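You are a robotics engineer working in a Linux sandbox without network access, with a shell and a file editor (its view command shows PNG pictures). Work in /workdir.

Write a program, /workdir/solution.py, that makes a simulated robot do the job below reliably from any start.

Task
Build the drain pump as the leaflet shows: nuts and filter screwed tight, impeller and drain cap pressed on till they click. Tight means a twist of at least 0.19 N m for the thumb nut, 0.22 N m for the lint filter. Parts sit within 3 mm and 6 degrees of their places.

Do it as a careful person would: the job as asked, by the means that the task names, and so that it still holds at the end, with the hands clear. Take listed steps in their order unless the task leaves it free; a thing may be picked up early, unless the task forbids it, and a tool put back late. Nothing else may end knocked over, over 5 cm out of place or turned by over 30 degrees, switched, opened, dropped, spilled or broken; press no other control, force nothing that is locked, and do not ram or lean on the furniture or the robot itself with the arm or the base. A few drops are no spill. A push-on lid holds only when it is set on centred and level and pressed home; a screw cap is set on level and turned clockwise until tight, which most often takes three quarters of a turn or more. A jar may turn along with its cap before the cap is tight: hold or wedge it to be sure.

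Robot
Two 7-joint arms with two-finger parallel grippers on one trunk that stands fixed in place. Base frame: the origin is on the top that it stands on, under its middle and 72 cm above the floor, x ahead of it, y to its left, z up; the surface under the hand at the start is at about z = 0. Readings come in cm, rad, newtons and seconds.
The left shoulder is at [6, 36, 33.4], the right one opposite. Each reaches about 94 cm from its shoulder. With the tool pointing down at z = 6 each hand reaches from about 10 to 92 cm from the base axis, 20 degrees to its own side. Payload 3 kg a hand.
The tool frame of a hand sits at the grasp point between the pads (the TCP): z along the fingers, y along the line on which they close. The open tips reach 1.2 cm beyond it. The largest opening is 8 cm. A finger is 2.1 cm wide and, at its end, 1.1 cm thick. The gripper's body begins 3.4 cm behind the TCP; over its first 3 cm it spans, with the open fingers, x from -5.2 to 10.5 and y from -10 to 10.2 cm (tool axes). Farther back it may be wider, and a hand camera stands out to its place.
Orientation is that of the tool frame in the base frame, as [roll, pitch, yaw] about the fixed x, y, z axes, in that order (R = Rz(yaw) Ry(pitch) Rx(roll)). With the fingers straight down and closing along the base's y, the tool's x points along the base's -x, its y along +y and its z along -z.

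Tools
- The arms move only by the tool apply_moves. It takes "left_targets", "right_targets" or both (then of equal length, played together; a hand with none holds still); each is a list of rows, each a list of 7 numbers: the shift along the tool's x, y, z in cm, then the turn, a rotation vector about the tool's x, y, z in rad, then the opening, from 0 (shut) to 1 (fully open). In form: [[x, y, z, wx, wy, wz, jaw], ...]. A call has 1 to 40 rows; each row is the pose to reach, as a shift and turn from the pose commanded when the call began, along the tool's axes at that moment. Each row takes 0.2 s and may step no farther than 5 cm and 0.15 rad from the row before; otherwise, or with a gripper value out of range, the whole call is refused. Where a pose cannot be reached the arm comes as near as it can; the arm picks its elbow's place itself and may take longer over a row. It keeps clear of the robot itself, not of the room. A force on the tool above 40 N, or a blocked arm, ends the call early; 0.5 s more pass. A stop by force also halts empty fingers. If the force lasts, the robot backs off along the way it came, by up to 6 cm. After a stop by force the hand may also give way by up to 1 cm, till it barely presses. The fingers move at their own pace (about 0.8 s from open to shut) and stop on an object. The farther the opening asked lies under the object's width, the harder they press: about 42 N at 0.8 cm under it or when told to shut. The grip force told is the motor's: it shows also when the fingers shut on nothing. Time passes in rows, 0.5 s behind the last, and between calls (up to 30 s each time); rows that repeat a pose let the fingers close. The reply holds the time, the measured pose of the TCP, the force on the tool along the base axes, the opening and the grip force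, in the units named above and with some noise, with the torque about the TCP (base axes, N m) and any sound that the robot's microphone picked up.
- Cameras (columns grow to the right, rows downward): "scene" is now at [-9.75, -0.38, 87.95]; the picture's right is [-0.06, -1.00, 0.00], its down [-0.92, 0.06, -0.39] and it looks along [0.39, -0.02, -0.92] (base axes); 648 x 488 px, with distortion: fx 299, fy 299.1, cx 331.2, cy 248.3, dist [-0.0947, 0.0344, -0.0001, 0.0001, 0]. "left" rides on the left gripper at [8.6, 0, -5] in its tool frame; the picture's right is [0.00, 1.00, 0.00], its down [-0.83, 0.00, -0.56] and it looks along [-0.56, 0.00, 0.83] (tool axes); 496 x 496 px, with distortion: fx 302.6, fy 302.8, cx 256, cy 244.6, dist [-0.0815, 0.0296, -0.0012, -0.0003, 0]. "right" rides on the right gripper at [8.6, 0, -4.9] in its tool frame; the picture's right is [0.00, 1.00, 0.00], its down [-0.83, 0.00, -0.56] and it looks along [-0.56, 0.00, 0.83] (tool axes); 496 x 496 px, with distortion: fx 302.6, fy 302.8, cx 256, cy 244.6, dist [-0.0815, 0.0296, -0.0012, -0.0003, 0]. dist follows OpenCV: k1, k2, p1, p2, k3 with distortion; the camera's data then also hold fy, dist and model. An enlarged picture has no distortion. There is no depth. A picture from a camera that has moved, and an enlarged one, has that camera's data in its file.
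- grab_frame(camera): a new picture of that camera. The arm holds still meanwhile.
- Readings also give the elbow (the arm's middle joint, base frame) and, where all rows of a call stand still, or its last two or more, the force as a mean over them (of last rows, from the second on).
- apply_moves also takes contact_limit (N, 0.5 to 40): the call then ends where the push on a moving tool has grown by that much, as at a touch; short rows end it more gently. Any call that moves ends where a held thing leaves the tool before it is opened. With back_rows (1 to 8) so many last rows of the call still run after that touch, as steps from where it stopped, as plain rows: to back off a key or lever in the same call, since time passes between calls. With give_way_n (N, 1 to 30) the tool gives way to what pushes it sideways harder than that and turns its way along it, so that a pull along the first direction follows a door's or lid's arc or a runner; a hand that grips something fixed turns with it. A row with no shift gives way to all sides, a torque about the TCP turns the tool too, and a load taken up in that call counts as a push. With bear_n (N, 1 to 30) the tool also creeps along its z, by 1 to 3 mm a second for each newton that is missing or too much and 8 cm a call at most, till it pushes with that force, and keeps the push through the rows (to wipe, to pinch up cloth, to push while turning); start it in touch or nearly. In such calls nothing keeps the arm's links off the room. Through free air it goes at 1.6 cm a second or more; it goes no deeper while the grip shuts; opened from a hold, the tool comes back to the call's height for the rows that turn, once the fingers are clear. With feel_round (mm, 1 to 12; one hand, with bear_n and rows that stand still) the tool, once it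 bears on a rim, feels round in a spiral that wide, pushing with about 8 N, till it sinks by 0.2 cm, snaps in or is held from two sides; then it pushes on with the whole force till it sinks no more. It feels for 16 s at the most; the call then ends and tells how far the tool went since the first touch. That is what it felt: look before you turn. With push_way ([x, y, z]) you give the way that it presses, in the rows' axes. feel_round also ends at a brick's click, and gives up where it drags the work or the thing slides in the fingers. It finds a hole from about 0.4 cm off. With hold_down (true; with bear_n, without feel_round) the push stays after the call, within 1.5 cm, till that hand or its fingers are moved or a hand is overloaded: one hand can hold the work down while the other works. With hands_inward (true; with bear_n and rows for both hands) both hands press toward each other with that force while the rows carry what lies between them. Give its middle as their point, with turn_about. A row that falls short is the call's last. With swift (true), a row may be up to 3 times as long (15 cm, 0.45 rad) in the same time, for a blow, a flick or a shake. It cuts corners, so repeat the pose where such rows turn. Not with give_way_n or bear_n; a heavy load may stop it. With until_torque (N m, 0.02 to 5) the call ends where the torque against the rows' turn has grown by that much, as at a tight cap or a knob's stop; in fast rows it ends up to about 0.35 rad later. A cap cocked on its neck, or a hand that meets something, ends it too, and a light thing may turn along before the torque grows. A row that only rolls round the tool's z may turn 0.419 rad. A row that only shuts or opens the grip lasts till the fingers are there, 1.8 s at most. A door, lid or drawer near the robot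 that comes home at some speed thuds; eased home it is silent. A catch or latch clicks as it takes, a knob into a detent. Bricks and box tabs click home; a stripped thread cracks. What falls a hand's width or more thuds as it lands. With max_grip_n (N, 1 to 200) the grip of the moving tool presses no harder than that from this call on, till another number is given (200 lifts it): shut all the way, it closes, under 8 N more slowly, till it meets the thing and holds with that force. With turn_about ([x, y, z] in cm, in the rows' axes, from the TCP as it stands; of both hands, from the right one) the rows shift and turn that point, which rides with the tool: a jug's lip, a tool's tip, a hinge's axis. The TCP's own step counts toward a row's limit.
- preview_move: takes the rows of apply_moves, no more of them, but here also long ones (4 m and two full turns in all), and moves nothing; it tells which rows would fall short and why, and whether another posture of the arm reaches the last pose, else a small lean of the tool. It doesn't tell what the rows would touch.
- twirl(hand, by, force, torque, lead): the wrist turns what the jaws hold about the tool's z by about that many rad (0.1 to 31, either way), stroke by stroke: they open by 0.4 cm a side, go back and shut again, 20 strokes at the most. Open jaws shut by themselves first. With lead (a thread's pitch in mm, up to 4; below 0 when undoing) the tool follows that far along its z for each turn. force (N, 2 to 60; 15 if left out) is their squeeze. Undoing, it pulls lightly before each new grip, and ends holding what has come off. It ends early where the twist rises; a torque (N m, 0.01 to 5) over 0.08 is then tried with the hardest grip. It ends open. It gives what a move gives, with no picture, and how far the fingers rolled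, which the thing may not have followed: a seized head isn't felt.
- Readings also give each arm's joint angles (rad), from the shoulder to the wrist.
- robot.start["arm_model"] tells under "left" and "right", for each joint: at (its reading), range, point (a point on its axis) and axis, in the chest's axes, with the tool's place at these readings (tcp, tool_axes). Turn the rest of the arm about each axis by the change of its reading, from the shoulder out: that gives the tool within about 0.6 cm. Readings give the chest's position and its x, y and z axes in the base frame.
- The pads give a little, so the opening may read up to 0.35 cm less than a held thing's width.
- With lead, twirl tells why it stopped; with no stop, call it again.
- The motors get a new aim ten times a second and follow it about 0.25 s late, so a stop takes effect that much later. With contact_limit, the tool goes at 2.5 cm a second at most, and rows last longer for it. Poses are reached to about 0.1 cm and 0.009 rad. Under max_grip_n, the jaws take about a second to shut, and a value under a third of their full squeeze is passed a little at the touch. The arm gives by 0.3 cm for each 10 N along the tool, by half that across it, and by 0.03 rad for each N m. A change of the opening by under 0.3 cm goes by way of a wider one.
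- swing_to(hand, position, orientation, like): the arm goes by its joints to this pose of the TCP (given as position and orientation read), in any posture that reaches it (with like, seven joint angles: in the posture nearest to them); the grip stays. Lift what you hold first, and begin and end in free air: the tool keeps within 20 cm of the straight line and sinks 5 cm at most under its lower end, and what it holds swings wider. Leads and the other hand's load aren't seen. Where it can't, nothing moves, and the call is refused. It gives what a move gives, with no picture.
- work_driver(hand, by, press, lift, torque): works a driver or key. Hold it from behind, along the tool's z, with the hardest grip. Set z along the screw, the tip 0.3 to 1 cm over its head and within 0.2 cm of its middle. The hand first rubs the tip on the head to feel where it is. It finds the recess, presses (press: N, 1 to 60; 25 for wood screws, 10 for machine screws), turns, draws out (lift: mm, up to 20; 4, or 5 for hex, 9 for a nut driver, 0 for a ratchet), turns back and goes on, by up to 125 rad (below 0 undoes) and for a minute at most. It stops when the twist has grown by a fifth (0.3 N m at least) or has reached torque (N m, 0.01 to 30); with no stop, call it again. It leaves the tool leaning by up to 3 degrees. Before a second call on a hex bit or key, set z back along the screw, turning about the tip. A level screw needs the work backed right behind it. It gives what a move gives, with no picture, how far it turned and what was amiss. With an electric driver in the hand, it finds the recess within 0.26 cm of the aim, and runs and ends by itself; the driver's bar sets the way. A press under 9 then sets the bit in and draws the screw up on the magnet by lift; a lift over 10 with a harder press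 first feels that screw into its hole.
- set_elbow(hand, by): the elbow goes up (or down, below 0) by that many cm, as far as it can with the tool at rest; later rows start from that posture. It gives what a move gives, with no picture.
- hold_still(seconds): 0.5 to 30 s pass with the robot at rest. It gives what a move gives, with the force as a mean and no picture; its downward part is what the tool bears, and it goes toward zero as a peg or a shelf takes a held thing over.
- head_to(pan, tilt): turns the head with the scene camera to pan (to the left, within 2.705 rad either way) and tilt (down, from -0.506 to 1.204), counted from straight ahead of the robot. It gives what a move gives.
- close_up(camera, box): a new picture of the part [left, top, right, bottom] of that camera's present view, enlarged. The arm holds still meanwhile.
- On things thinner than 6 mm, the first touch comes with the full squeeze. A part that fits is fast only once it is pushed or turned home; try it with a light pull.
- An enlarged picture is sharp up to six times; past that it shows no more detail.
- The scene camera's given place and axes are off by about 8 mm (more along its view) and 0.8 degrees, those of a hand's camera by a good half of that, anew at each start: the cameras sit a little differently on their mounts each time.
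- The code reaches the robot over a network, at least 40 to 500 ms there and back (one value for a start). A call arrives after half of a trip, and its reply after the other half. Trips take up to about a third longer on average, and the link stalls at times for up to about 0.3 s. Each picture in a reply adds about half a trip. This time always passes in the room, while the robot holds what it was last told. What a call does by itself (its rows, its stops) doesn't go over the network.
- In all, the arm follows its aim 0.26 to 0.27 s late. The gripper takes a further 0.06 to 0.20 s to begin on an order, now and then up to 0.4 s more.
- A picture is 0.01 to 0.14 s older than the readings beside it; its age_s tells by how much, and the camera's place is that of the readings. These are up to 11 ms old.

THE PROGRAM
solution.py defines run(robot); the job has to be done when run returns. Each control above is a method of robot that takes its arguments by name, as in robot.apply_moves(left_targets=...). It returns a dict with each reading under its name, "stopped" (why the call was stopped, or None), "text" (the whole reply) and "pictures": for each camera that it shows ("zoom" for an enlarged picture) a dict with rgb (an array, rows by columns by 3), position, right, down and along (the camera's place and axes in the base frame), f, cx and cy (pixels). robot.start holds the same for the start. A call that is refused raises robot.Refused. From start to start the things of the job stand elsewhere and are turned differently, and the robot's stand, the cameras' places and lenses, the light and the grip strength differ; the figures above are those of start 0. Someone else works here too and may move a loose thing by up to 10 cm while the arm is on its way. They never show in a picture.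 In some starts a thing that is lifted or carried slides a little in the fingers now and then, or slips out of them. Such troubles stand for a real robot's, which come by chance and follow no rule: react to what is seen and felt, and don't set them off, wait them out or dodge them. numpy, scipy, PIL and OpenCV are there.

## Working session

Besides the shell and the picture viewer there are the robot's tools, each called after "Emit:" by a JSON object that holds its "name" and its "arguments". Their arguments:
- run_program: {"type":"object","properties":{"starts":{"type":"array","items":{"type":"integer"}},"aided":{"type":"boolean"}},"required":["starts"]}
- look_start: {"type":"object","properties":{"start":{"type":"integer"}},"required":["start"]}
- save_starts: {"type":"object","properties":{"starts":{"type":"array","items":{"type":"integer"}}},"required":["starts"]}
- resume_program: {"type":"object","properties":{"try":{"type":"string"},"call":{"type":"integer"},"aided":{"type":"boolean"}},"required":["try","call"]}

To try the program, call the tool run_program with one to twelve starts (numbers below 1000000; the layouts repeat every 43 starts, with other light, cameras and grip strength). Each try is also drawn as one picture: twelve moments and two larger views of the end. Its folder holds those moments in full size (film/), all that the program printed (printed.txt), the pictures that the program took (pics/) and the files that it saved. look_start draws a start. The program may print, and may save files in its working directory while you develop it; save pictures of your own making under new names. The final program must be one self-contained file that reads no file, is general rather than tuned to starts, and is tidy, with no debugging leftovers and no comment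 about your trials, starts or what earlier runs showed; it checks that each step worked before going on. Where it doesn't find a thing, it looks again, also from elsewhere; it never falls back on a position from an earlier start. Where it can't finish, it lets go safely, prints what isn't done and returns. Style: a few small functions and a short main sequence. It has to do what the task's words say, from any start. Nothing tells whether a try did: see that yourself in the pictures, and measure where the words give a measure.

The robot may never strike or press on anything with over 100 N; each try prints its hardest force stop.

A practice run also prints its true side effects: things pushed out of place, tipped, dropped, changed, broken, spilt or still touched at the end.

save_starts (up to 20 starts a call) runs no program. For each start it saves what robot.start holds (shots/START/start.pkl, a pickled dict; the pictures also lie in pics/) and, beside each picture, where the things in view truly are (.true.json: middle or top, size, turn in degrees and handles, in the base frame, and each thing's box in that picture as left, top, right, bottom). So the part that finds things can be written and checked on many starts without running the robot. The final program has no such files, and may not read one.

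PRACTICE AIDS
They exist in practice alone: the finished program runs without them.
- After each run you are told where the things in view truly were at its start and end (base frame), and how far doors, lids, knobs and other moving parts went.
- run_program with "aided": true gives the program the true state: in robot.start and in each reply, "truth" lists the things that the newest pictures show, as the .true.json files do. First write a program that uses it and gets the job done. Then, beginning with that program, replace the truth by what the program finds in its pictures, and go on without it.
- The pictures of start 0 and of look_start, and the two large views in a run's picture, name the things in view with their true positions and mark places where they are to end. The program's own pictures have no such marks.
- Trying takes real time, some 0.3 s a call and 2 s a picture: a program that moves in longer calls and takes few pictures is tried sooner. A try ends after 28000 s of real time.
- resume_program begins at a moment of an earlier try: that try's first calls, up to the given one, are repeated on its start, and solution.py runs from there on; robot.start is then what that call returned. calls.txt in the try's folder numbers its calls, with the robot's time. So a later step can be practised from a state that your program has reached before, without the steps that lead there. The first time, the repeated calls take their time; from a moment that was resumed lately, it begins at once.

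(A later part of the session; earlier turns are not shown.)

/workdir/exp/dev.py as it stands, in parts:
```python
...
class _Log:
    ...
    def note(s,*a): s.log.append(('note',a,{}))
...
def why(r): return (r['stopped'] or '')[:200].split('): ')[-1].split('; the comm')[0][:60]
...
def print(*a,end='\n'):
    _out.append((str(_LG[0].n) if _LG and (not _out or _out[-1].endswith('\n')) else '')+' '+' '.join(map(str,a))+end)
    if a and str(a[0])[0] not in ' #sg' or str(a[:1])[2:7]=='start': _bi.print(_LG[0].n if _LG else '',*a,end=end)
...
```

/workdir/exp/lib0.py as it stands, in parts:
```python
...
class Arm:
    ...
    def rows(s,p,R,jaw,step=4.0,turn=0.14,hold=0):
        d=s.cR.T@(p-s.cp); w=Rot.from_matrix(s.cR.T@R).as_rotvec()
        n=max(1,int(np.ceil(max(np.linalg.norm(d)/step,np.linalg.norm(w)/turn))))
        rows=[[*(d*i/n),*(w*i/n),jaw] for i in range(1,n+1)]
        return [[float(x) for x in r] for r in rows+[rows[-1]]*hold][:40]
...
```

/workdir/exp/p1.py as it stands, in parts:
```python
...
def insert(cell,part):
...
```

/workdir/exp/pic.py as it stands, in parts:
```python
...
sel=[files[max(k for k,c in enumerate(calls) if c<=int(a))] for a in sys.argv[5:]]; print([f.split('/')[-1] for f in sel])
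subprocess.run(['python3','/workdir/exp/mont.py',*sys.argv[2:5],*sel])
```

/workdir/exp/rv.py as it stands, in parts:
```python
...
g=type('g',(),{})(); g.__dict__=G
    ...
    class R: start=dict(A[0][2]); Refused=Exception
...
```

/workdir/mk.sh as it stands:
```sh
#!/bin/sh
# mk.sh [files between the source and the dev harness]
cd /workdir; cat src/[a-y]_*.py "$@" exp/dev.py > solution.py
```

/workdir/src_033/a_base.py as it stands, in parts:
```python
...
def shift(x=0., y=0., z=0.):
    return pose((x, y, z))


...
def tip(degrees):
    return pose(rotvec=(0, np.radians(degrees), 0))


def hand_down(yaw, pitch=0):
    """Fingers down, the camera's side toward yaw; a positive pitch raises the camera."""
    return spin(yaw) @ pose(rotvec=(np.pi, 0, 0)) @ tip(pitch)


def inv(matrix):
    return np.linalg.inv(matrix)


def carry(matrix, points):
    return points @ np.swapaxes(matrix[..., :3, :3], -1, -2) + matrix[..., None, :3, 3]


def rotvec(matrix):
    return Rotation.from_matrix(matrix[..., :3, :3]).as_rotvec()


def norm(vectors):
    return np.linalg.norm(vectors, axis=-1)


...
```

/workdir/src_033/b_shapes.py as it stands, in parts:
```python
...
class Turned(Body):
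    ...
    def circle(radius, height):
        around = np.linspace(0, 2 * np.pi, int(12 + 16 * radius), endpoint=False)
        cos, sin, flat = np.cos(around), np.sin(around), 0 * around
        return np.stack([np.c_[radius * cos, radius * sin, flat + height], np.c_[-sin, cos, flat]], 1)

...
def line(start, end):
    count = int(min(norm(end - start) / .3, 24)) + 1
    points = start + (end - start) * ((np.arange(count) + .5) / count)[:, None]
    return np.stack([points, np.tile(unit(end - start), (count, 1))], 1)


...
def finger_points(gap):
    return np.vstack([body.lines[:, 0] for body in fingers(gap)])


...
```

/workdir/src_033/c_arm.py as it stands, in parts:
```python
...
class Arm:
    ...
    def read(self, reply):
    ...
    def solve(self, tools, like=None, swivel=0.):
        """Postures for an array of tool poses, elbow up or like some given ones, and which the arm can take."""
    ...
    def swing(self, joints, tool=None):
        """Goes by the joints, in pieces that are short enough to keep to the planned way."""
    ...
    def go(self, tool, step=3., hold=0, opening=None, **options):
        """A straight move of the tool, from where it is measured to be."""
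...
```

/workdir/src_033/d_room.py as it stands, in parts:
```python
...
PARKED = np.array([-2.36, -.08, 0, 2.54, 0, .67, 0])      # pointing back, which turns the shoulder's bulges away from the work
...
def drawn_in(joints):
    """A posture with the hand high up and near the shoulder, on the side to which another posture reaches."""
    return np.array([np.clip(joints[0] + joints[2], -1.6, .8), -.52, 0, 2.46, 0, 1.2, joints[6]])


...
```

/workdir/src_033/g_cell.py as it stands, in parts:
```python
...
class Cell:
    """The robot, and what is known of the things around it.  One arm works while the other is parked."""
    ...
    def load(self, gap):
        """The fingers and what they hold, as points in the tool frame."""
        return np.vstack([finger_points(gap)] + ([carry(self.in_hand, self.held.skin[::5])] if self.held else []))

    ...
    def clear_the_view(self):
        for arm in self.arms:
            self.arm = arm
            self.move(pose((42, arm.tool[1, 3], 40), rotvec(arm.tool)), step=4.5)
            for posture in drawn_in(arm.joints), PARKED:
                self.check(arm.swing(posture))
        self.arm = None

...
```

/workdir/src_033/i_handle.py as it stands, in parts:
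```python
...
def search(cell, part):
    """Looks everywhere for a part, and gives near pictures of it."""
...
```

```bash
cd /workdir; cat exp/p5.py; cat exp/e13.py | head -40; python3 - <<'EOF'
import pickle,re,collections,numpy as np
L=pickle.load(open('runs/025_start1/log.pkl','rb'))
Rr=collections.defaultdict(list)
for i,e in enumerate(L):
    if e[0]=='note' and e[1][0]=='probe':
        _,name,c,az,yaw,z,pitch=e[1]; r=L[i+1][2]
        t=r.get('right hand would fall short','')
        m=re.search(r'\(row (\d+): ([^;]*); short by ([\d.]+) cm',t); D=[34,*range(30,6,-2)]
        d=D[int(m[1])-1]+float(m[3]) if m else 8
        Rr[name,z,pitch,az].append('%3d:%4.1f '%(yaw,d)); last=t
for k in sorted(Rr):
    if 'mast' not in k[0]: print('%-22s'%str(k),''.join(Rr[k]))
print(last)
EOF
```

```text
def run(robot):
    cell=Cell(robot); cell.clear_the_view(); cap=cell.parts[10]; load=finger_points(1.8)
    def comps(arm):
        hand, links = arm.bulk(arm.joints[None], load, every=5); o=[]
        for x, y, low, high, radius in ((0, 0, 0, 99, 4.5), (6, 36, 0, 33, 10), (6, -36, 0, 70, 10.5),(11.7, -41.7, 33, 33, 10.5), (.3, -30.3, 33, 33, 10.5)):
            for points, girth in (hand, 0), (links, 6):
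                axis = points.clip((x, y * arm.outward, low), (x, y * arm.outward, high)); d=norm(points - axis)[0] - radius - girth
                if d.min()<2: o.append((x,y,girth,int(d.argmin()),round(d.min(),1),points[0,d.argmin()].round(0).tolist()))
        return o
    arm=cell.arms[0]; cell.arm=arm; arm.opening=1.8
    arm.swing(drawn_in(PARKED)); arm.swing(drawn_in(np.zeros(7)+[.5,0,0,0,0,0,-.8]))
    for path in ([(33,-3),(30.5,-3),(28,-3),(26.5,-3),(25.5,-3),(24.5,-3),(23.5,-3),(22.5,-3)],[(36,-3),(36,-18),(33,-18),(30.5,-18),(29,-18),(27.5,-18),(25.5,-18)],[(36,-18),(36,-8),(30.5,-8),(27.5,-8),(25.5,-8),(24,-8)]):
        for k,(x,y) in enumerate(path):
            T=seatings(shift(x,y,1),cap,inv(cap.hold),11)[0]
            q,ok=arm.solve(T[None])
            try:
                if k==0 and y==-3 and x==33: r=arm.swing(q[0],T)
                else: r=arm.go(T,hold=1)
            except robot.Refused as e: print('Refused',x,y,e); continue
            print('At',x,y,'err %.1f'%norm((arm.tool-T)[:3,3]),arm.joints,'mine',q[0],'%.1f'%apart(arm,q,load)[0],comps(arm),[k for k in r if 'reach' in k or 'short' in k],why(r))
            if k and norm((arm.tool-T)[:3,3])<1:
                low=shift(z=-11)@T; way=inv(arm.tool)@low
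                p=robot.preview_move(left_targets=[[*way[:3,3],*rotvec(way),.2]]); print('Preview down',p['text'][:200],'%.1f'%apart(arm,arm.solve(low[None],arm.joints)[0],load)[0])

def prepare(cell): pass
def install(cell,part): pass
def run(robot):
    cell=Cell(robot); cell.clear_the_view(); arm=cell.arms[1]; cell.arm=arm
    def sw(T):
        q,ok=arm.solve(T[None]); 
        if ok[0]: arm.swing(T,q[0]); arm.go(T,hold=1)
        return ok[0]
    sw(ready(arm))
    for name,c,azs,home in(('other',(6,36),(-75,-50,-25,5),(38,10)),('mast',(0,0),(-45,0,45),(38,0)),('own',(6,-36),(70,40,10,-30),(42,-28))):
        for yaw in range(0,360,30):
            if not sw(shift(*home,38)@hand_down(yaw)): continue
            for az in azs:
                for z,pitch in((2,0),(20,0),(2,-25),(2,40)):
                    if (z,pitch)!=(2,0) and azs.index(az)%2==0: continue
                    rows=[]
                    for d in [34,*range(30,6,-2)]:
                        T=shift(c[0]+d*np.cos(np.radians(az)),c[1]+d*np.sin(np.radians(az)),z)@hand_down(yaw,pitch); w=inv(arm.tool)@T
                        rows.append([*w[:3,3].tolist(),*rotvec(w).tolist(),.5])
                    robot.note('probe',name,c,az,yaw,z,pitch)
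                    try: robot.preview_move(right_targets=rows)
                    except robot.Refused as e: print(e)
('other', 2, -25, -50)   0:17.5  30:20.5  60:22.1 150:22.1 180:22.5 210:21.9 240:19.9 270:15.9 300:13.5 330:13.8 
('other', 2, -25, 5)     0:42.8  30:46.4  60:47.9 150:39.2 180:29.0 210:24.9 240:22.2 270:21.4 300:19.7 330:37.3 
('other', 2, 0, -75)     0:20.9  30:21.0  60:19.4 150:19.2 180:21.3 210:21.3 240:19.2 270:16.5 300:16.7 330:19.2 
('other', 2, 0, -50)     0:19.6  30:21.1  60:21.1 150:20.6 180:19.8 210:21.5 240:20.9 270:19.2 300:16.4 330:16.9 
('other', 2, 0, -25)     0:17.2  30:19.8  60:21.0 150:21.2 180:20.3 210:20.1 240:21.2 270:20.9 300:18.6 330:16.8 
('other', 2, 0, 5)       0:37.2  30:37.3  60:37.5 150:37.3 180:37.3 210:37.5 240:37.2 270:37.4 300:37.3 330:37.4 
('other', 2, 40, -50)    0:23.6  30:21.4  60:19.7 150:14.9 180:16.2 210:20.3 240:22.7 270:23.5 300:26.6 330:25.7 
('other', 2, 40, 5)      0:32.0  30:24.4  60:23.0 150:37.8 180:45.7 210:50.9 240:52.4 270:52.4 300:52.5 330:40.9 
('other', 20, 0, -50)    0:21.2  30:22.0  60:20.4 150:19.0 180:21.2 210:22.0 240:20.1 270:18.1 300:18.6 330:19.5 
('other', 20, 0, 5)      0:36.3  30:36.3  60:36.4 150:36.3 180:36.4 210:36.4 240:36.2 270:36.3 300:36.3 330:36.4 
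('own', 2, -25, -30)     0:18.6  30:18.9  90:21.9 120:22.9 150:24.0 180:20.8 210:21.8 240:20.5 270:18.2 300:15.4 330:17.3 
('own', 2, -25, 40)      0:15.9  30:16.5  90:17.6 120:20.7 150:22.2 180:30.5 210:24.9 240:22.9 270:22.5 300:21.8 330:20.0 
('own', 2, 0, -30)       0:17.6  30:20.1  90:21.2 120:21.2 150:21.2 180:18.5 210:21.2 240:21.2 270:21.2 300:17.4 330:15.6 
('own', 2, 0, 10)        0:16.2  30:16.9  90:21.1 120:20.7 150:18.4 180:21.1 210:21.1 240:21.1 270:21.1 300:21.1 330:18.8 
('own', 2, 0, 40)        0:19.0  30:24.9  90:19.6 120:21.1 150:21.0 180:18.6 210:21.4 240:20.6 270:19.6 300:21.3 330:21.1 
('own', 2, 0, 70)        0:21.2  30:19.2  90:17.1 120:19.6 150:21.2 180:20.9 210:18.9 240:21.3 270:20.8 300:19.5 330:21.3 
('own', 2, 40, -30)      0:57.7  30:55.1  90:16.9 120:14.1 150:14.0 180:14.0 210:18.0 240:20.3 270:22.8 300:23.6 330:51.3 
('own', 2, 40, 40)       0:23.6  30:52.4  90:23.8 120:21.4 150:19.4 180:14.3 210:14.9 240:14.7 270:16.0 300:20.8 330:22.8 
('own', 20, 0, -30)      0:25.7  30:25.7  90:24.2 120:24.2 150:24.3 180:24.3 210:25.9 240:25.9 270:24.3 300:26.0 330:26.0 
('own', 20, 0, 40)       0:24.4  30:26.1  90:24.4 120:24.5 150:24.5 180:24.4 210:24.5 240:24.3 270:24.4 300:24.5 330:24.4 
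row 1, 2, 3, 4, 5, 6, 7, 8, 9, 10, 11, 12, 13 (row 1: joint 4, 7 at its end (1 is at the shoulder); short by 17.3 cm and 0.262 rad; no clear posture reaches the last pose from here)
```

```bash
cd /workdir; python3 - <<'EOF'
import json,glob
for n in (1,2,5,6,11,15):
    t=json.load(open(glob.glob(f'shots/{n}/pics/*scene*.true.json')[0]))
    t=t if isinstance(t,list) else list(t.values())[0]
    print(n,[(x['name'][-7:],[round(v) for v in x['centre'][:2]]) for x in t if 'centre' in x])
EOF
cat > exp/p6.py <<'EOF'

def run(robot):
    import re
    cell=Cell(robot); cell.clear_the_view(); arm=cell.arms[1]; cell.arm=arm; rng=np.random.default_rng(int(abs(robot.start['left_position'][0])*100))
    arm.swing(drawn_in(PARKED)); arm.swing(drawn_in(np.zeros(7)+[0,0,0,0,0,0,-.8]))
    def P(c,az,r,z,off,pitch): return shift(c[0]+r*np.cos(np.radians(az)),c[1]+r*np.sin(np.radians(az)),z)@hand_down(az+off+180*(pitch>0),pitch)
    for name,c,az in (('own',(6,-36),-35),('own',(6,-36),5),('other',(6,36),-50),('other',(6,36),-18)):
        for sign in (1,-1):
            T=P(c,az,26,26,0,40 if sign>0 else -25); q,ok=arm.solve(T[None])
            print('Home',name,az,sign,ok,q[0])
            try: arm.swing(drawn_in(arm.joints)); arm.swing(drawn_in(q[0])); arm.swing(q[0],T); arm.go(T,hold=1)
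            except robot.Refused as e: print('Refused',e); continue
            for k in range(22):
                pitch=rng.uniform(25,60) if sign>0 else rng.uniform(-45,-10); off=rng.normal()*22; z=rng.choice([1.5,1.5,3,6,10,16]); op=rng.choice([.2,.5,.9]); a=az+rng.uniform(-10,10)
                D=[24,*np.arange(20,9,-.5)]; rows=[]
                for d in D:
                    w=inv(arm.tool)@P(c,a,d,z,off,pitch); rows.append([*w[:3,3].tolist(),*rotvec(w).tolist(),float(op)])
                robot.note('probe',name,c,a,off,z,pitch,op,D,arm.joints)
                try: robot.preview_move(right_targets=rows)
                except robot.Refused as e: print(e)
            if sign>0:
              for z in (6,3.2):
                try:
                    arm.opening=4
                    for r in (20,16,15,14,13.5,13,12.5,12,11.5,11):
                        G=P(c,az,r,z,0,45); q,ok=arm.solve(G[None],arm.joints)
                        if r==20: arm.go(G,hold=1); continue
                        rep=arm.swing(q[0],G); robot.note('swing',name,az,z,r); last=r
                        if rep['stopped'] or norm(rep['right_force'])>4: print('Stop',r,why(rep),rep['right_force']); break
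                except robot.Refused as e: print('Swing limit',name,az,z,r,str(e)[:60])
                else: print('Swing reached',name,az,z,r)
                arm.go(P(c,az,20,z+4,0,45)); 
              arm.go(T)
EOF
./mk.sh exp/p6.py
```

```text
Traceback (most recent call last):
  File "<stdin>", line 5, in <module>
TypeError: 'float' object is not iterable
```

```bash
cd /workdir; python3 - <<'EOF'
import json,glob
for n in (1,2,5,6,11,15):
    t=json.load(open(glob.glob(f'shots/{n}/pics/*scene*.true.json')[0]))
    t=[v for v in t.values() if isinstance(v,list) and v and isinstance(v[0],dict)][0]
    print(n,[(x['name'][-7:],[round(v) for v in x['centre'][:2]]) for x in t if 'centre' in x])
EOF
```

```text
1 [('t rotor', [28, -6]), ('bearing', [18, 6]), ('ft seal', [19, 24]), ('ng seal', [34, 34]), ('housing', [38, -4]), ('er seal', [41, 37]), ('umb nut', [30, 0]), ('umb nut', [19, -2]), ('mpeller', [22, 12]), (' filter', [39, -17]), ('ain cap', [27, -22]), ('leaflet', [61, 2]), ('p motor', [32, 12]), ('k board', [32, 12])]
2 [('t rotor', [20, 14]), ('bearing', [43, 22]), ('ft seal', [37, 22]), ('ng seal', [34, 28]), ('housing', [25, -12]), ('er seal', [41, 32]), ('umb nut', [26, 24]), ('umb nut', [37, -19]), ('mpeller', [41, 41]), (' filter', [26, -28]), ('ain cap', [42, 9]), ('leaflet', [60, 1]), ('p motor', [32, 7]), ('k board', [32, 7])]
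5 [('t rotor', [23, 30]), ('bearing', [29, 31]), ('ft seal', [23, -3]), ('ng seal', [34, 24]), ('housing', [38, -14]), ('er seal', [41, 27]), ('umb nut', [44, 11]), ('umb nut', [18, -17]), ('mpeller', [22, 25]), (' filter', [43, -26]), ('ain cap', [23, -27]), ('leaflet', [61, -2]), ('p motor', [32, 2]), ('k board', [32, 2])]
6 [('t rotor', [48, 27]), ('bearing', [15, 6]), ('ft seal', [23, 8]), ('ng seal', [34, 18]), ('housing', [38, -19]), ('er seal', [41, 22]), ('umb nut', [34, 10]), ('umb nut', [44, -3]), ('mpeller', [30, 27]), (' filter', [24, -36]), ('ain cap', [41, -32]), ('leaflet', [59, 1]), ('p motor', [32, -3]), ('k board', [32, -3])]
11 [('t rotor', [44, 15]), ('bearing', [26, 30]), ('ft seal', [39, 18]), ('ng seal', [34, 24]), ('housing', [36, -19]), ('er seal', [41, 27]), ('umb nut', [45, -4]), ('umb nut', [20, -24]), ('mpeller', [15, 17]), (' filter', [28, -33]), ('ain cap', [17, -3]), ('leaflet', [61, -1]), ('p motor', [32, 2]), ('k board', [32, 2])]
15 [('t rotor', [44, 18]), ('bearing', [43, -2]), ('ft seal', [26, 32]), ('ng seal', [34, 24]), ('housing', [34, -16]), ('er seal', [41, 27]), ('umb nut', [44, -19]), ('umb nut', [26, -30]), ('mpeller', [43, 9]), (' filter', [15, -8]), ('ain cap', [44, -9]), ('leaflet', [58, 1]), ('p motor', [32, 2]), ('k board', [32, 2])]
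```

Emit:
{"name": "run_program", "arguments": {"starts": [44]}}

```text
start 44: the program ran to its end; ended at 175 s after 283 calls; force stops 4, the hardest at 40 N; side effects: none; picture: runs/034_start44/film.png
truly, at the start (base frame, cm): magnet rotor middle [27.8, -6.4, 4.5], turned -141.0 degrees; brass bearing middle [18.4, 6.1, 0.8], turned -108.0 degrees; shaft seal middle [18.9, 23.9, 0.5], turned -71.0 degrees; red housing seal middle [33.5, 33.5, 2.0], turned -90.0 degrees; pump housing middle [38.2, -4.0, 5.1], turned -90.0 degrees; green filter seal middle [40.9, 37.0, 2.0], turned -90.0 degrees; thumb nut middle [30.0, 0.1, 2.2], turned 71.0 degrees; thumb nut middle [19.1, -1.6, 1.2], turned 121.0 degrees; impeller middle [21.7, 11.6, 2.0], turned 5.0 degrees; lint filter middle [38.8, -17.1, 4.6], turned -19.0 degrees; drain cap middle [26.9, -21.5, 1.0], turned -135.0 degrees; pump leaflet middle [60.7, 2.2, 13.3], turned -90.0 degrees; pump motor middle [31.7, 12.0, 8.7], turned -90.0 degrees; blue work board middle [32.5, 12.0, 1.0], turned -90.0 degrees
truly, at the end (base frame, cm): magnet rotor middle [27.8, -6.4, 4.5], turned -141.0 degrees; brass bearing middle [18.4, 6.1, 0.8], turned -108.0 degrees; shaft seal middle [18.9, 23.9, 0.5], turned -71.0 degrees; red housing seal middle [33.5, 33.5, 2.0], turned -90.0 degrees; pump housing middle [38.2, -4.0, 5.1], turned -90.0 degrees; green filter seal middle [40.9, 37.0, 2.0], turned -90.0 degrees; thumb nut middle [30.0, 0.1, 2.2], turned 71.0 degrees; thumb nut middle [19.1, -1.6, 1.2], turned 121.0 degrees; impeller middle [21.7, 11.6, 2.0], turned 5.0 degrees; lint filter middle [38.8, -17.1, 4.6], turned -19.0 degrees; drain cap middle [26.9, -21.5, 1.0], turned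 -135.0 degrees; pump motor middle [31.8, 12.5, 8.7], turned -90.0 degrees; blue work board middle [32.5, 12.0, 1.0], turned -90.0 degrees; pump leaflet middle [60.7, 2.2, 13.3], turned -90.0 degrees
13 Home own -35 1 [ True] [-0.61 -0.32  0.    2.59 -0.    1.57 -0.  ]
48 Swing limit own -35 6 11.5 it found no way there; nothing moved
55 Swing limit own -35 3.2 13 it found no way there; nothing moved
57 Home own -35 -1 [ True] [-0.61 -0.53  0.    2.74 -0.    1.37 -3.14]
83 Home own 5 1 [ True] [ 0.09 -0.32  0.    2.59 -0.    1.57 -0.  ]
118 Swing limit own 5 6 11.5 it found no way there; nothing moved
124 Swing limit own 5 3.2 13.5 it found no way there; nothing moved
126 Home own 5 -1 [ True] [ 0.09 -0.53 -0.    2.74  0.    1.37 -3.14]
152 Home other -50 1 [ True] [1.13 0.02 0.01 2.33 1.03 0.75 1.24]
180 Stop 16 the force on the tool passed its limit at 40 N (the readings [-0.5, 0.5, 0.8]
180 Swing reached other -50 6 16
186 Swing limit other -50 3.2 13.5 it found no way there; nothing moved
188 Home other -50 -1 [ True] [ 1.18  0.02  0.01  2.3   0.62  0.7  -1.53]
214 Home other -18 1 [ True] [0.91 0.59 0.16 1.47 0.61 1.3  1.13]
250 Swing limit other -18 6 11.5 it found no way there; nothing moved
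253 Stop 16 the arm was blocked (hand on something outside) [-0.4, -0.1, 0.6]
253 Swing reached other -18 3.2 16
255 Home other -18 -1 [ True] [ 1.01  0.53  0.11  1.52  0.41  1.19 -1.9 ]
283 calls 283 clock 173.3 real 161 cpu 5
```

```bash
cd /workdir; cat > exp/t12.py <<'EOF'
import pickle,re,numpy as np
L=pickle.load(open('/workdir/runs/034_start44/log.pkl','rb')); S=[]
for i,e in enumerate(L):
    if e[0]=='note' and e[1][0]=='probe':
        _,name,c,a,off,z,pitch,op,D,q=e[1]; r=L[i+1][2]; t=r.get('right hand would fall short','')
        m=re.search(r'\(row (\d+): ([^;]*); short by ([\d.]+) cm',t)
        S.append((name,a,off,z,pitch,op,D[int(m[1])-1] if m else 0,float(m[3]) if m else 0,m[2][:28] if m else '',t[:12]))
if __name__=='__main__':
  for s in sorted(S,key=lambda s:(s[4]>0,s[3],s[4])): print('%-5s az%4.0f off%4.0f z%4.1f p%4.0f op%.1f first bad r %4.1f short %.1f %s'%s[:9])
EOF
python3 exp/t12.py
```

```text
other az -49 off   9 z 1.5 p -44 op0.9 first bad r 10.5 short 0.7 the arm would meet the robot
own   az -30 off  10 z 1.5 p -43 op0.2 first bad r 10.0 short 0.7 the arm would meet the robot
own   az -36 off -62 z 1.5 p -43 op0.9 first bad r 16.5 short 0.4 the arm would meet the robot
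own   az -27 off -32 z 1.5 p -42 op0.9 first bad r 11.0 short 0.5 the arm would meet the robot
other az -20 off -30 z 1.5 p -42 op0.9 first bad r 12.0 short 0.4 the arm would meet the robot
own   az  14 off  -6 z 1.5 p -41 op0.5 first bad r 11.0 short 0.4 the arm would meet the robot
other az -43 off  -9 z 1.5 p -40 op0.5 first bad r 11.0 short 0.7 the arm would meet the robot
other az -27 off  -0 z 1.5 p -40 op0.2 first bad r 11.0 short 0.5 the arm would meet the robot
own   az -41 off  19 z 1.5 p -39 op0.9 first bad r 11.5 short 0.4 the arm would meet the robot
own   az   3 off -51 z 1.5 p -38 op0.5 first bad r 15.0 short 0.7 the arm would meet the robot
own   az  10 off  52 z 1.5 p -34 op0.2 first bad r 16.5 short 0.7 the arm would meet the robot
own   az -35 off  27 z 1.5 p -33 op0.5 first bad r 14.0 short 0.4 the arm would meet the robot
own   az   9 off  22 z 1.5 p -33 op0.2 first bad r 14.0 short 0.5 the arm would meet the robot
own   az  13 off -19 z 1.5 p -31 op0.5 first bad r 12.5 short 0.7 joint 4, 7 at its end (1 is 
other az -10 off -14 z 1.5 p -28 op0.9 first bad r 12.5 short 0.6 the arm would meet the other
own   az   5 off   8 z 1.5 p -26 op0.5 first bad r 16.0 short 0.7 joint 4, 7 at its end (1 is 
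other az -41 off  -2 z 1.5 p -26 op0.9 first bad r 13.0 short 0.4 the arm would meet the other
own   az -28 off -48 z 1.5 p -25 op0.9 first bad r 15.0 short 0.6 the arm would meet the robot
other az -25 off  17 z 1.5 p -24 op0.9 first bad r 13.0 short 0.6 the arm would meet the other
other az -43 off -32 z 1.5 p -22 op0.9 first bad r 15.0 short 0.3 the arm would meet the robot
own   az   7 off  22 z 1.5 p -20 op0.2 first bad r 18.0 short 0.6 the arm would meet the robot
other az -49 off  11 z 1.5 p -16 op0.2 first bad r 14.0 short 0.5 the arm would meet the robot
own   az   3 off  13 z 1.5 p -15 op0.2 first bad r 19.0 short 0.7 the arm would meet the robot
other az -47 off -28 z 1.5 p -12 op0.9 first bad r 15.5 short 0.7 the arm would meet the robot
other az -59 off  40 z 1.5 p -12 op0.9 first bad r 16.5 short 0.4 the arm would meet the robot
other az -18 off  13 z 1.5 p -11 op0.9 first bad r 14.5 short 0.4 the arm would meet the robot
other az -46 off  27 z 1.5 p -10 op0.2 first bad r 15.0 short 0.8 the arm would meet the robot
other az -49 off  40 z 3.0 p -43 op0.5 first bad r 12.5 short 0.8 the arm would meet the robot
other az -43 off  -7 z 3.0 p -42 op0.2 first bad r 11.0 short 0.7 the arm would meet the robot
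own   az -38 off  12 z 3.0 p -41 op0.5 first bad r 11.0 short 0.5 joint 4, 7 at its end (1 is 
own   az -43 off  21 z 3.0 p -39 op0.2 first bad r 12.5 short 0.3 the arm would meet the robot
other az -58 off  29 z 3.0 p -38 op0.5 first bad r 12.0 short 0.6 the arm would meet the robot
own   az   1 off  14 z 3.0 p -36 op0.2 first bad r 13.0 short 0.6 joint 4, 7 at its end (1 is 
own   az   3 off  23 z 3.0 p -36 op0.2 first bad r 14.0 short 0.4 the arm would meet the robot
other az -21 off  51 z 3.0 p -30 op0.2 first bad r 16.0 short 0.6 the arm would meet the robot
other az -25 off  30 z 3.0 p -29 op0.2 first bad r 12.5 short 0.6 the arm would meet the robot
other az -55 off  19 z 3.0 p -28 op0.5 first bad r 13.0 short 0.3 the arm would meet the robot
other az -22 off  10 z 3.0 p -27 op0.9 first bad r 12.5 short 0.5 the arm would meet the robot
other az -57 off  15 z 3.0 p -25 op0.5 first bad r 13.5 short 0.3 the arm would meet the other
own   az   8 off  -5 z 6.0 p -44 op0.5 first bad r 12.0 short 0.4 joint 4 at its end (1 is at 
own   az  -3 off  10 z 6.0 p -42 op0.5 first bad r 11.5 short 0.7 joint 4, 7 at its end (1 is 
other az -19 off  14 z 6.0 p -40 op0.2 first bad r 11.5 short 0.7 the arm would meet the robot
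other az -25 off  -9 z 6.0 p -39 op0.9 first bad r 11.5 short 0.8 the arm would meet the robot
other az -53 off -33 z 6.0 p -32 op0.9 first bad r 13.5 short 0.5 the arm would meet the robot
other az -45 off -24 z 6.0 p -30 op0.9 first bad r 13.0 short 0.3 the arm would meet the robot
other az -22 off  25 z 6.0 p -25 op0.2 first bad r 14.0 short 0.5 the arm would meet the other
own   az -25 off  24 z 6.0 p -20 op0.5 first bad r 20.0 short 2.0 joint 4 at its end (1 is at 
own   az -29 off  10 z 6.0 p -19 op0.5 first bad r 20.0 short 2.1 joint 4 at its end (1 is at 
other az -23 off  37 z 6.0 p -13 op0.9 first bad r 16.0 short 0.4 the arm would meet the other
own   az -33 off -17 z 6.0 p -13 op0.9 first bad r 20.0 short 1.6 joint 4, 7 at its end (1 is 
other az -24 off -15 z 6.0 p -12 op0.9 first bad r 14.5 short 0.5 the arm would meet the robot
own   az -27 off -19 z 6.0 p -10 op0.2 first bad r 20.0 short 2.1 joint 4, 7 at its end (1 is 
other az -40 off  -3 z10.0 p -41 op0.5 first bad r 11.5 short 0.4 the arm would meet the robot
own   az   5 off -32 z10.0 p -40 op0.9 first bad r 12.5 short 0.4 the arm would meet the robot
own   az -27 off -29 z10.0 p -38 op0.9 first bad r 12.5 short 0.7 joint 4, 7 at its end (1 is 
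own   az  12 off -22 z10.0 p -35 op0.5 first bad r 14.0 short 0.4 joint 4, 7 at its end (1 is 
own   az -27 off  -0 z10.0 p -32 op0.5 first bad r 16.0 short 0.4 joint 4, 7 at its end (1 is 
other az -11 off  21 z10.0 p -32 op0.5 first bad r 11.5 short 0.8 the arm would meet the other
other az -60 off  13 z10.0 p -29 op0.5 first bad r 12.0 short 0.7 the arm would meet the other
own   az  10 off  -9 z10.0 p -27 op0.9 first bad r 17.0 short 0.7 joint 4, 7 at its end (1 is 
other az -17 off  -3 z10.0 p -21 op0.5 first bad r 12.0 short 0.4 the arm would meet the robot
other az -52 off  24 z10.0 p -20 op0.9 first bad r 13.0 short 0.4 the arm would meet the other
own   az  -3 off   3 z10.0 p -17 op0.2 first bad r 20.0 short 3.6 joint 4 at its end (1 is at 
other az -14 off -25 z10.0 p -17 op0.5 first bad r 14.0 short 0.5 the arm would meet the robot
own   az   2 off  12 z10.0 p -16 op0.9 first bad r 20.0 short 3.6 joint 4 at its end (1 is at 
other az -56 off -20 z10.0 p -15 op0.9 first bad r 13.5 short 0.6 the arm would meet the robot
own   az  -4 off  14 z10.0 p -15 op0.2 first bad r 20.0 short 3.4 the arm would meet the robot
other az -18 off  -7 z10.0 p -15 op0.2 first bad r 12.5 short 0.5 the arm would meet the robot
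own   az -29 off  15 z10.0 p -11 op0.9 first bad r 24.0 short 0.8 the arm would meet the robot
own   az -27 off  19 z16.0 p -44 op0.2 first bad r 11.0 short 0.5 the arm would meet the robot
own   az -26 off   9 z16.0 p -39 op0.9 first bad r 11.5 short 0.6 the arm would meet the robot
other az -10 off  16 z16.0 p -39 op0.9 first bad r 10.5 short 0.7 the arm would meet the other
other az -10 off  17 z16.0 p -39 op0.2 first bad r 10.5 short 0.8 the arm would meet the other
own   az  10 off   9 z16.0 p -39 op0.9 first bad r 11.5 short 0.7 the arm would meet the robot
other az -47 off -13 z16.0 p -32 op0.2 first bad r 11.0 short 0.4 the arm would meet the robot
own   az -31 off  22 z16.0 p -30 op0.9 first bad r 15.5 short 0.4 the arm would meet the robot
other az -27 off -18 z16.0 p -30 op0.5 first bad r 11.0 short 0.8 the arm would meet the robot
own   az -41 off  14 z16.0 p -27 op0.9 first bad r 16.0 short 0.7 the arm would meet the robot
own   az -34 off  34 z16.0 p -27 op0.2 first bad r 17.5 short 0.3 the arm would meet the robot
own   az  10 off -12 z16.0 p -22 op0.9 first bad r 18.5 short 0.6 joint 4, 7 at its end (1 is 
own   az   8 off  13 z16.0 p -21 op0.9 first bad r 18.5 short 0.5 the arm would meet the robot
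other az -16 off  33 z16.0 p -20 op0.5 first bad r 12.0 short 0.4 the arm would meet the robot
other az -58 off  -8 z16.0 p -19 op0.5 first bad r 11.0 short 0.6 the arm would meet the other
own   az   8 off  23 z16.0 p -14 op0.9 first bad r 20.0 short 2.1 the arm would meet the robot
other az -52 off -31 z16.0 p -13 op0.2 first bad r 13.5 short 0.7 the arm would meet the other
own   az -40 off   3 z16.0 p -12 op0.9 first bad r 20.0 short 2.9 the arm would meet the robot
other az  -8 off   0 z16.0 p -12 op0.9 first bad r 12.5 short 0.5 the arm would meet the other
own   az -43 off -32 z16.0 p -10 op0.9 first bad r 20.0 short 1.7 joint 2, 4 at its end (1 is 
own   az -40 off  -9 z 1.5 p  25 op0.5 first bad r 16.0 short 0.5 the arm would meet the robot
other az -23 off -51 z 1.5 p  27 op0.9 first bad r 17.0 short 0.7 the arm would meet the other
other az -12 off  -2 z 1.5 p  28 op0.5 first bad r 16.5 short 0.4 the arm would meet the robot
own   az -36 off -25 z 1.5 p  28 op0.9 first bad r 15.5 short 0.4 the arm would meet the robot
other az -59 off  18 z 1.5 p  30 op0.5 first bad r 16.0 short 0.6 the arm would meet the robot
other az -18 off -13 z 1.5 p  30 op0.5 first bad r 16.0 short 0.4 the arm would meet the robot
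own   az  13 off  -2 z 1.5 p  32 op0.2 first bad r 15.5 short 0.3 the arm would meet the robot
own   az -26 off  25 z 1.5 p  33 op0.5 first bad r 14.5 short 0.6 the arm would meet the robot
other az -53 off   3 z 1.5 p  33 op0.2 first bad r 15.5 short 0.4 the arm would meet the robot
other az -59 off   6 z 1.5 p  34 op0.5 first bad r 15.5 short 0.4 the arm would meet the robot
other az -18 off -16 z 1.5 p  34 op0.5 first bad r 15.0 short 0.7 the arm would meet the robot
other az -21 off  20 z 1.5 p  35 op0.2 first bad r 15.0 short 0.7 the arm would meet the robot
other az -46 off  15 z 1.5 p  38 op0.2 first bad r 14.5 short 0.8 the arm would meet the robot
other az -49 off -14 z 1.5 p  40 op0.2 first bad r 14.5 short 0.4 the arm would meet the robot
own   az -33 off  10 z 1.5 p  40 op0.2 first bad r 13.5 short 0.4 the arm would meet the robot
own   az -30 off  18 z 1.5 p  41 op0.2 first bad r 13.5 short 0.4 the arm would meet the robot
own   az -41 off -15 z 1.5 p  41 op0.2 first bad r 13.0 short 0.7 the arm would meet the robot
other az -19 off  18 z 1.5 p  41 op0.2 first bad r 14.0 short 0.7 the arm would meet the robot
other az -54 off -30 z 1.5 p  43 op0.5 first bad r 14.0 short 0.3 the arm would meet the robot
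other az -18 off  19 z 1.5 p  45 op0.2 first bad r 13.5 short 0.4 the arm would meet the robot
other az -12 off  18 z 1.5 p  46 op0.9 first bad r 13.0 short 0.6 the arm would meet the robot
other az -59 off  -3 z 1.5 p  47 op0.5 first bad r 13.0 short 0.6 the arm would meet the robot
own   az  14 off  -1 z 1.5 p  47 op0.9 first bad r 12.5 short 0.7 the arm would meet the robot
other az -47 off  10 z 1.5 p  47 op0.2 first bad r 13.0 short 0.5 the arm would meet the robot
other az -28 off  -3 z 1.5 p  48 op0.5 first bad r 13.0 short 0.4 the arm would meet the robot
own   az -33 off  16 z 1.5 p  48 op0.9 first bad r 12.0 short 0.6 the arm would meet the robot
own   az  14 off  -3 z 1.5 p  51 op0.9 first bad r 12.0 short 0.4 the arm would meet the robot
other az -41 off  -6 z 1.5 p  53 op0.5 first bad r 12.0 short 0.4 the arm would meet the robot
own   az  -4 off   1 z 1.5 p  54 op0.2 first bad r 11.5 short 0.4 the arm would meet the robot
own   az -39 off  -9 z 1.5 p  55 op0.9 first bad r 10.5 short 0.5 the arm would meet the robot
other az -51 off  14 z 1.5 p  55 op0.9 first bad r 11.5 short 0.7 the arm would meet the robot
other az -28 off   9 z 3.0 p  25 op0.9 first bad r 17.0 short 0.5 the arm would meet the robot
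own   az -42 off  29 z 3.0 p  35 op0.9 first bad r 13.5 short 0.8 the arm would meet the robot
own   az   5 off  47 z 3.0 p  36 op0.2 first bad r 15.0 short 0.8 joint 4 at its end (1 is at 
other az  -9 off  -8 z 3.0 p  36 op0.2 first bad r 14.5 short 0.8 the arm would meet the robot
own   az -37 off  32 z 3.0 p  37 op0.9 first bad r 13.5 short 0.8 the arm would meet the robot
own   az   5 off -20 z 3.0 p  39 op0.5 first bad r 14.5 short 0.3 the arm would meet the robot
own   az -28 off   9 z 3.0 p  40 op0.9 first bad r 13.5 short 0.5 the arm would meet the robot
own   az   1 off  -9 z 3.0 p  40 op0.9 first bad r 14.0 short 0.5 the arm would meet the robot
own   az -28 off -15 z 3.0 p  44 op0.2 first bad r 13.0 short 0.4 the arm would meet the robot
own   az -37 off  39 z 3.0 p  49 op0.5 first bad r 12.5 short 0.7 the arm would meet the robot
other az -50 off   7 z 3.0 p  49 op0.5 first bad r 12.5 short 0.6 the arm would meet the robot
other az -14 off  18 z 3.0 p  52 op0.5 first bad r 12.0 short 0.6 the arm would meet the robot
other az -17 off  -3 z 3.0 p  56 op0.9 first bad r 11.5 short 0.6 the arm would meet the robot
other az -19 off  16 z 6.0 p  29 op0.5 first bad r 16.0 short 0.5 the arm would meet the robot
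other az -41 off  -3 z 6.0 p  32 op0.2 first bad r 12.0 short 0.6 the arm would meet the other
other az -53 off -35 z 6.0 p  35 op0.5 first bad r 13.0 short 0.4 the arm would meet the robot
other az -43 off  41 z 6.0 p  41 op0.2 first bad r 13.0 short 0.6 the arm would meet the robot
own   az -35 off   8 z 6.0 p  44 op0.5 first bad r 11.0 short 0.3 the arm would meet the robot
own   az   4 off -25 z 6.0 p  48 op0.2 first bad r 12.0 short 0.6 the arm would meet the robot
own   az -39 off  18 z 6.0 p  48 op0.9 first bad r 11.5 short 0.6 the arm would meet the robot
other az -54 off  27 z 6.0 p  53 op0.5 first bad r 12.5 short 0.6 the arm would meet the robot
other az  -9 off -26 z 6.0 p  53 op0.2 first bad r 12.5 short 0.5 the arm would meet the robot
other az -48 off  20 z 6.0 p  53 op0.5 first bad r 12.0 short 0.7 the arm would meet the robot
own   az  -5 off  32 z 6.0 p  54 op0.9 first bad r 12.5 short 0.5 the arm would meet the robot
own   az  13 off  30 z 6.0 p  57 op0.2 first bad r 12.5 short 0.5 the arm would meet the robot
other az -58 off -22 z 6.0 p  58 op0.9 first bad r 12.5 short 0.4 the arm would meet the robot
own   az   6 off   6 z 6.0 p  60 op0.2 first bad r 11.5 short 0.5 the arm would meet the robot
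own   az  -4 off -19 z10.0 p  27 op0.5 first bad r 16.0 short 0.3 the arm would meet the robot
other az -21 off  12 z10.0 p  31 op0.9 first bad r 12.5 short 0.5 the arm would meet the other
own   az -26 off  33 z10.0 p  34 op0.9 first bad r 14.5 short 0.6 the arm would meet the robot
other az -13 off   6 z10.0 p  37 op0.5 first bad r 11.5 short 0.5 the arm would meet the other
other az -21 off -34 z10.0 p  39 op0.2 first bad r 13.0 short 0.4 the arm would meet the robot
other az -16 off  37 z10.0 p  41 op0.5 first bad r 13.0 short 0.5 the arm would meet the robot
own   az -39 off  37 z10.0 p  42 op0.5 first bad r 13.0 short 0.6 the arm would meet the robot
own   az -33 off -14 z10.0 p  47 op0.2 first bad r 10.5 short 0.6 the arm would meet the robot
own   az   1 off  -2 z10.0 p  47 op0.5 first bad r 11.5 short 0.5 joint 4 at its end (1 is at 
other az -49 off  -2 z10.0 p  47 op0.2 first bad r 11.5 short 0.6 the arm would meet the robot
other az -55 off  35 z10.0 p  52 op0.2 first bad r 13.0 short 0.5 the arm would meet the robot
own   az   3 off  28 z10.0 p  52 op0.2 first bad r 12.5 short 0.4 the arm would meet the robot
other az -46 off -21 z10.0 p  58 op0.2 first bad r 12.5 short 0.3 the arm would meet the robot
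own   az -26 off  22 z10.0 p  60 op0.2 first bad r 12.0 short 0.5 the arm would meet the robot
own   az   8 off  20 z16.0 p  25 op0.5 first bad r 16.5 short 0.6 the arm would meet the robot
own   az -41 off  25 z16.0 p  26 op0.5 first bad r 16.0 short 0.4 joint 2, 4 at its end (1 is 
own   az   2 off  24 z16.0 p  31 op0.2 first bad r 15.0 short 0.4 the arm would meet the robot
own   az -45 off  -3 z16.0 p  40 op0.2 first bad r 11.0 short 0.6 the arm would meet the robot
own   az   7 off -24 z16.0 p  40 op0.2 first bad r 12.5 short 0.4 the arm would meet the robot
own   az  -4 off -27 z16.0 p  40 op0.9 first bad r 12.5 short 0.5 the arm would meet the robot
own   az   5 off  24 z16.0 p  41 op0.2 first bad r 11.5 short 0.5 the arm would meet the robot
own   az   1 off   7 z16.0 p  42 op0.2 first bad r 11.5 short 0.4 the arm would meet the robot
other az -59 off  15 z16.0 p  42 op0.2 first bad r 11.0 short 0.4 the arm would meet the robot
own   az   6 off   4 z16.0 p  43 op0.9 first bad r 10.5 short 0.6 the arm would meet the robot
own   az -39 off -21 z16.0 p  45 op0.2 first bad r 11.0 short 0.4 the arm would meet the robot
other az -45 off -10 z16.0 p  45 op0.5 first bad r 10.5 short 0.8 the arm would meet the robot
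own   az   3 off -11 z16.0 p  50 op0.9 first bad r 10.5 short 0.7 joint 4 at its end (1 is at 
other az -26 off -10 z16.0 p  50 op0.9 first bad r 11.0 short 0.3 the arm would meet the robot
other az -18 off  -1 z16.0 p  54 op0.5 first bad r 10.5 short 0.6 the arm would meet the robot
other az -27 off  -9 z16.0 p  55 op0.5 first bad r 11.0 short 0.3 the arm would meet the robot
```

```bash
cd /workdir; ./mk.sh; cat > /tmp/h.py <<'EOF'
exec(open('/workdir/exp/rv.py').read())
sys.path.insert(0,'/workdir/exp'); from t12 import S
import matplotlib; matplotlib.use('Agg'); import matplotlib.pyplot as plt
B=g.Block
groups=dict(body=B((-3.15,-10.2,-10),(3.15,10.2,-3.4),step=.5).skin,box=B((-5.2,-1.6,-8.5),(-3,1.6,-4.5),step=.4).skin,cam=B((-1.15,-1.15,-2.45),(1.15,1.15,0),g.shift(8.6,0,-5)@g.tip(-34),.4).skin,tcp=np.zeros((1,3)))
fig,ax=plt.subplots(2,5,figsize=(20,11))
for name,a,off,z,pitch,op,d,short,why,_ in S:
    if 'would meet' not in why: continue
    r=d+short; T=g.shift(r*np.cos(np.radians(a)),r*np.sin(np.radians(a)),z)@g.hand_down(a+off+180*(pitch>0),pitch)
    if name=='own' and r>17: continue
    for k,(n,p) in enumerate({**groups,'fing':g.finger_points(op*8)}.items()):
        P=g.carry(T,p); R=g.norm(P[:,:2]); i=R.argmin()
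        ax[int(name=='own'),k].plot(R[i],P[i,2],'o' if 'robot' in why else 'x',c='r' if pitch>0 else 'b'); ax[int(name=='own'),k].set(title=name+' '+n,xlim=(5,17),ylim=(0,28)); ax[int(name=='own'),k].grid(True)
plt.tight_layout(); plt.savefig('/tmp/m.png',dpi=70)
EOF
python3 /tmp/h.py 2>&1 | tail -3
```

```text
    import matplotlib; matplotlib.use('Agg'); import matplotlib.pyplot as plt
    ^^^^^^^^^^^^^^^^^
ModuleNotFoundError: No module named 'matplotlib'
```

```bash
cd /workdir; cat > /tmp/h.py <<'EOF'
exec(open('/workdir/exp/rv.py').read())
sys.path.insert(0,'/workdir/exp'); from t12 import S
import cv2
B=g.Block
groups=dict(body=B((-3.15,-10.2,-10),(3.15,10.2,-3.4),step=.5).skin,box=B((-5.2,-1.6,-8.5),(-3,1.6,-4.5),step=.4).skin,cam=B((-1.15,-1.15,-2.45),(1.15,1.15,0),g.shift(8.6,0,-5)@g.tip(-34),.4).skin,tcp=np.zeros((1,3)))
im=np.full((900,1500,3),255,np.uint8)
def px(row,k,r,z): return int(k*300+(r-5)*24),int(row*450+440-z*15)
for row in (0,1):
  for k,n in enumerate([*groups,'fing']):
    for r in range(5,17): cv2.line(im,px(row,k,r,0),px(row,k,r,28),(150,)*3 if r%5==0 else (230,)*3)
    for z in range(0,29,5): cv2.line(im,px(row,k,5,z),px(row,k,16,z),(200,)*3)
    cv2.putText(im,['other ','own '][row]+n,px(row,k,6,27),0,.6,(0,0,0))
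for name,a,off,z,pitch,op,d,short,why,_ in S:
    if 'would meet' not in why: continue
    r=d+short; T=g.shift(r*np.cos(np.radians(a)),r*np.sin(np.radians(a)),z)@g.hand_down(a+off+180*(pitch>0),pitch)
    if name=='own' and r>17: continue
    for k,(n,p) in enumerate({**groups,'fing':g.finger_points(op*8)}.items()):
        P=g.carry(T,p); R=g.norm(P[:,:2]); i=R.argmin()
        if R[i]<17: cv2.circle(im,px(int(name=='own'),k,R[i],P[i,2]),4,(0,0,255) if pitch>0 else (255,0,0),-1 if 'robot' in why else 1)
cv2.imwrite('/tmp/m.png',im)
EOF
python3 /tmp/h.py 2>&1 | tail -3
```

```text
(no output)
```

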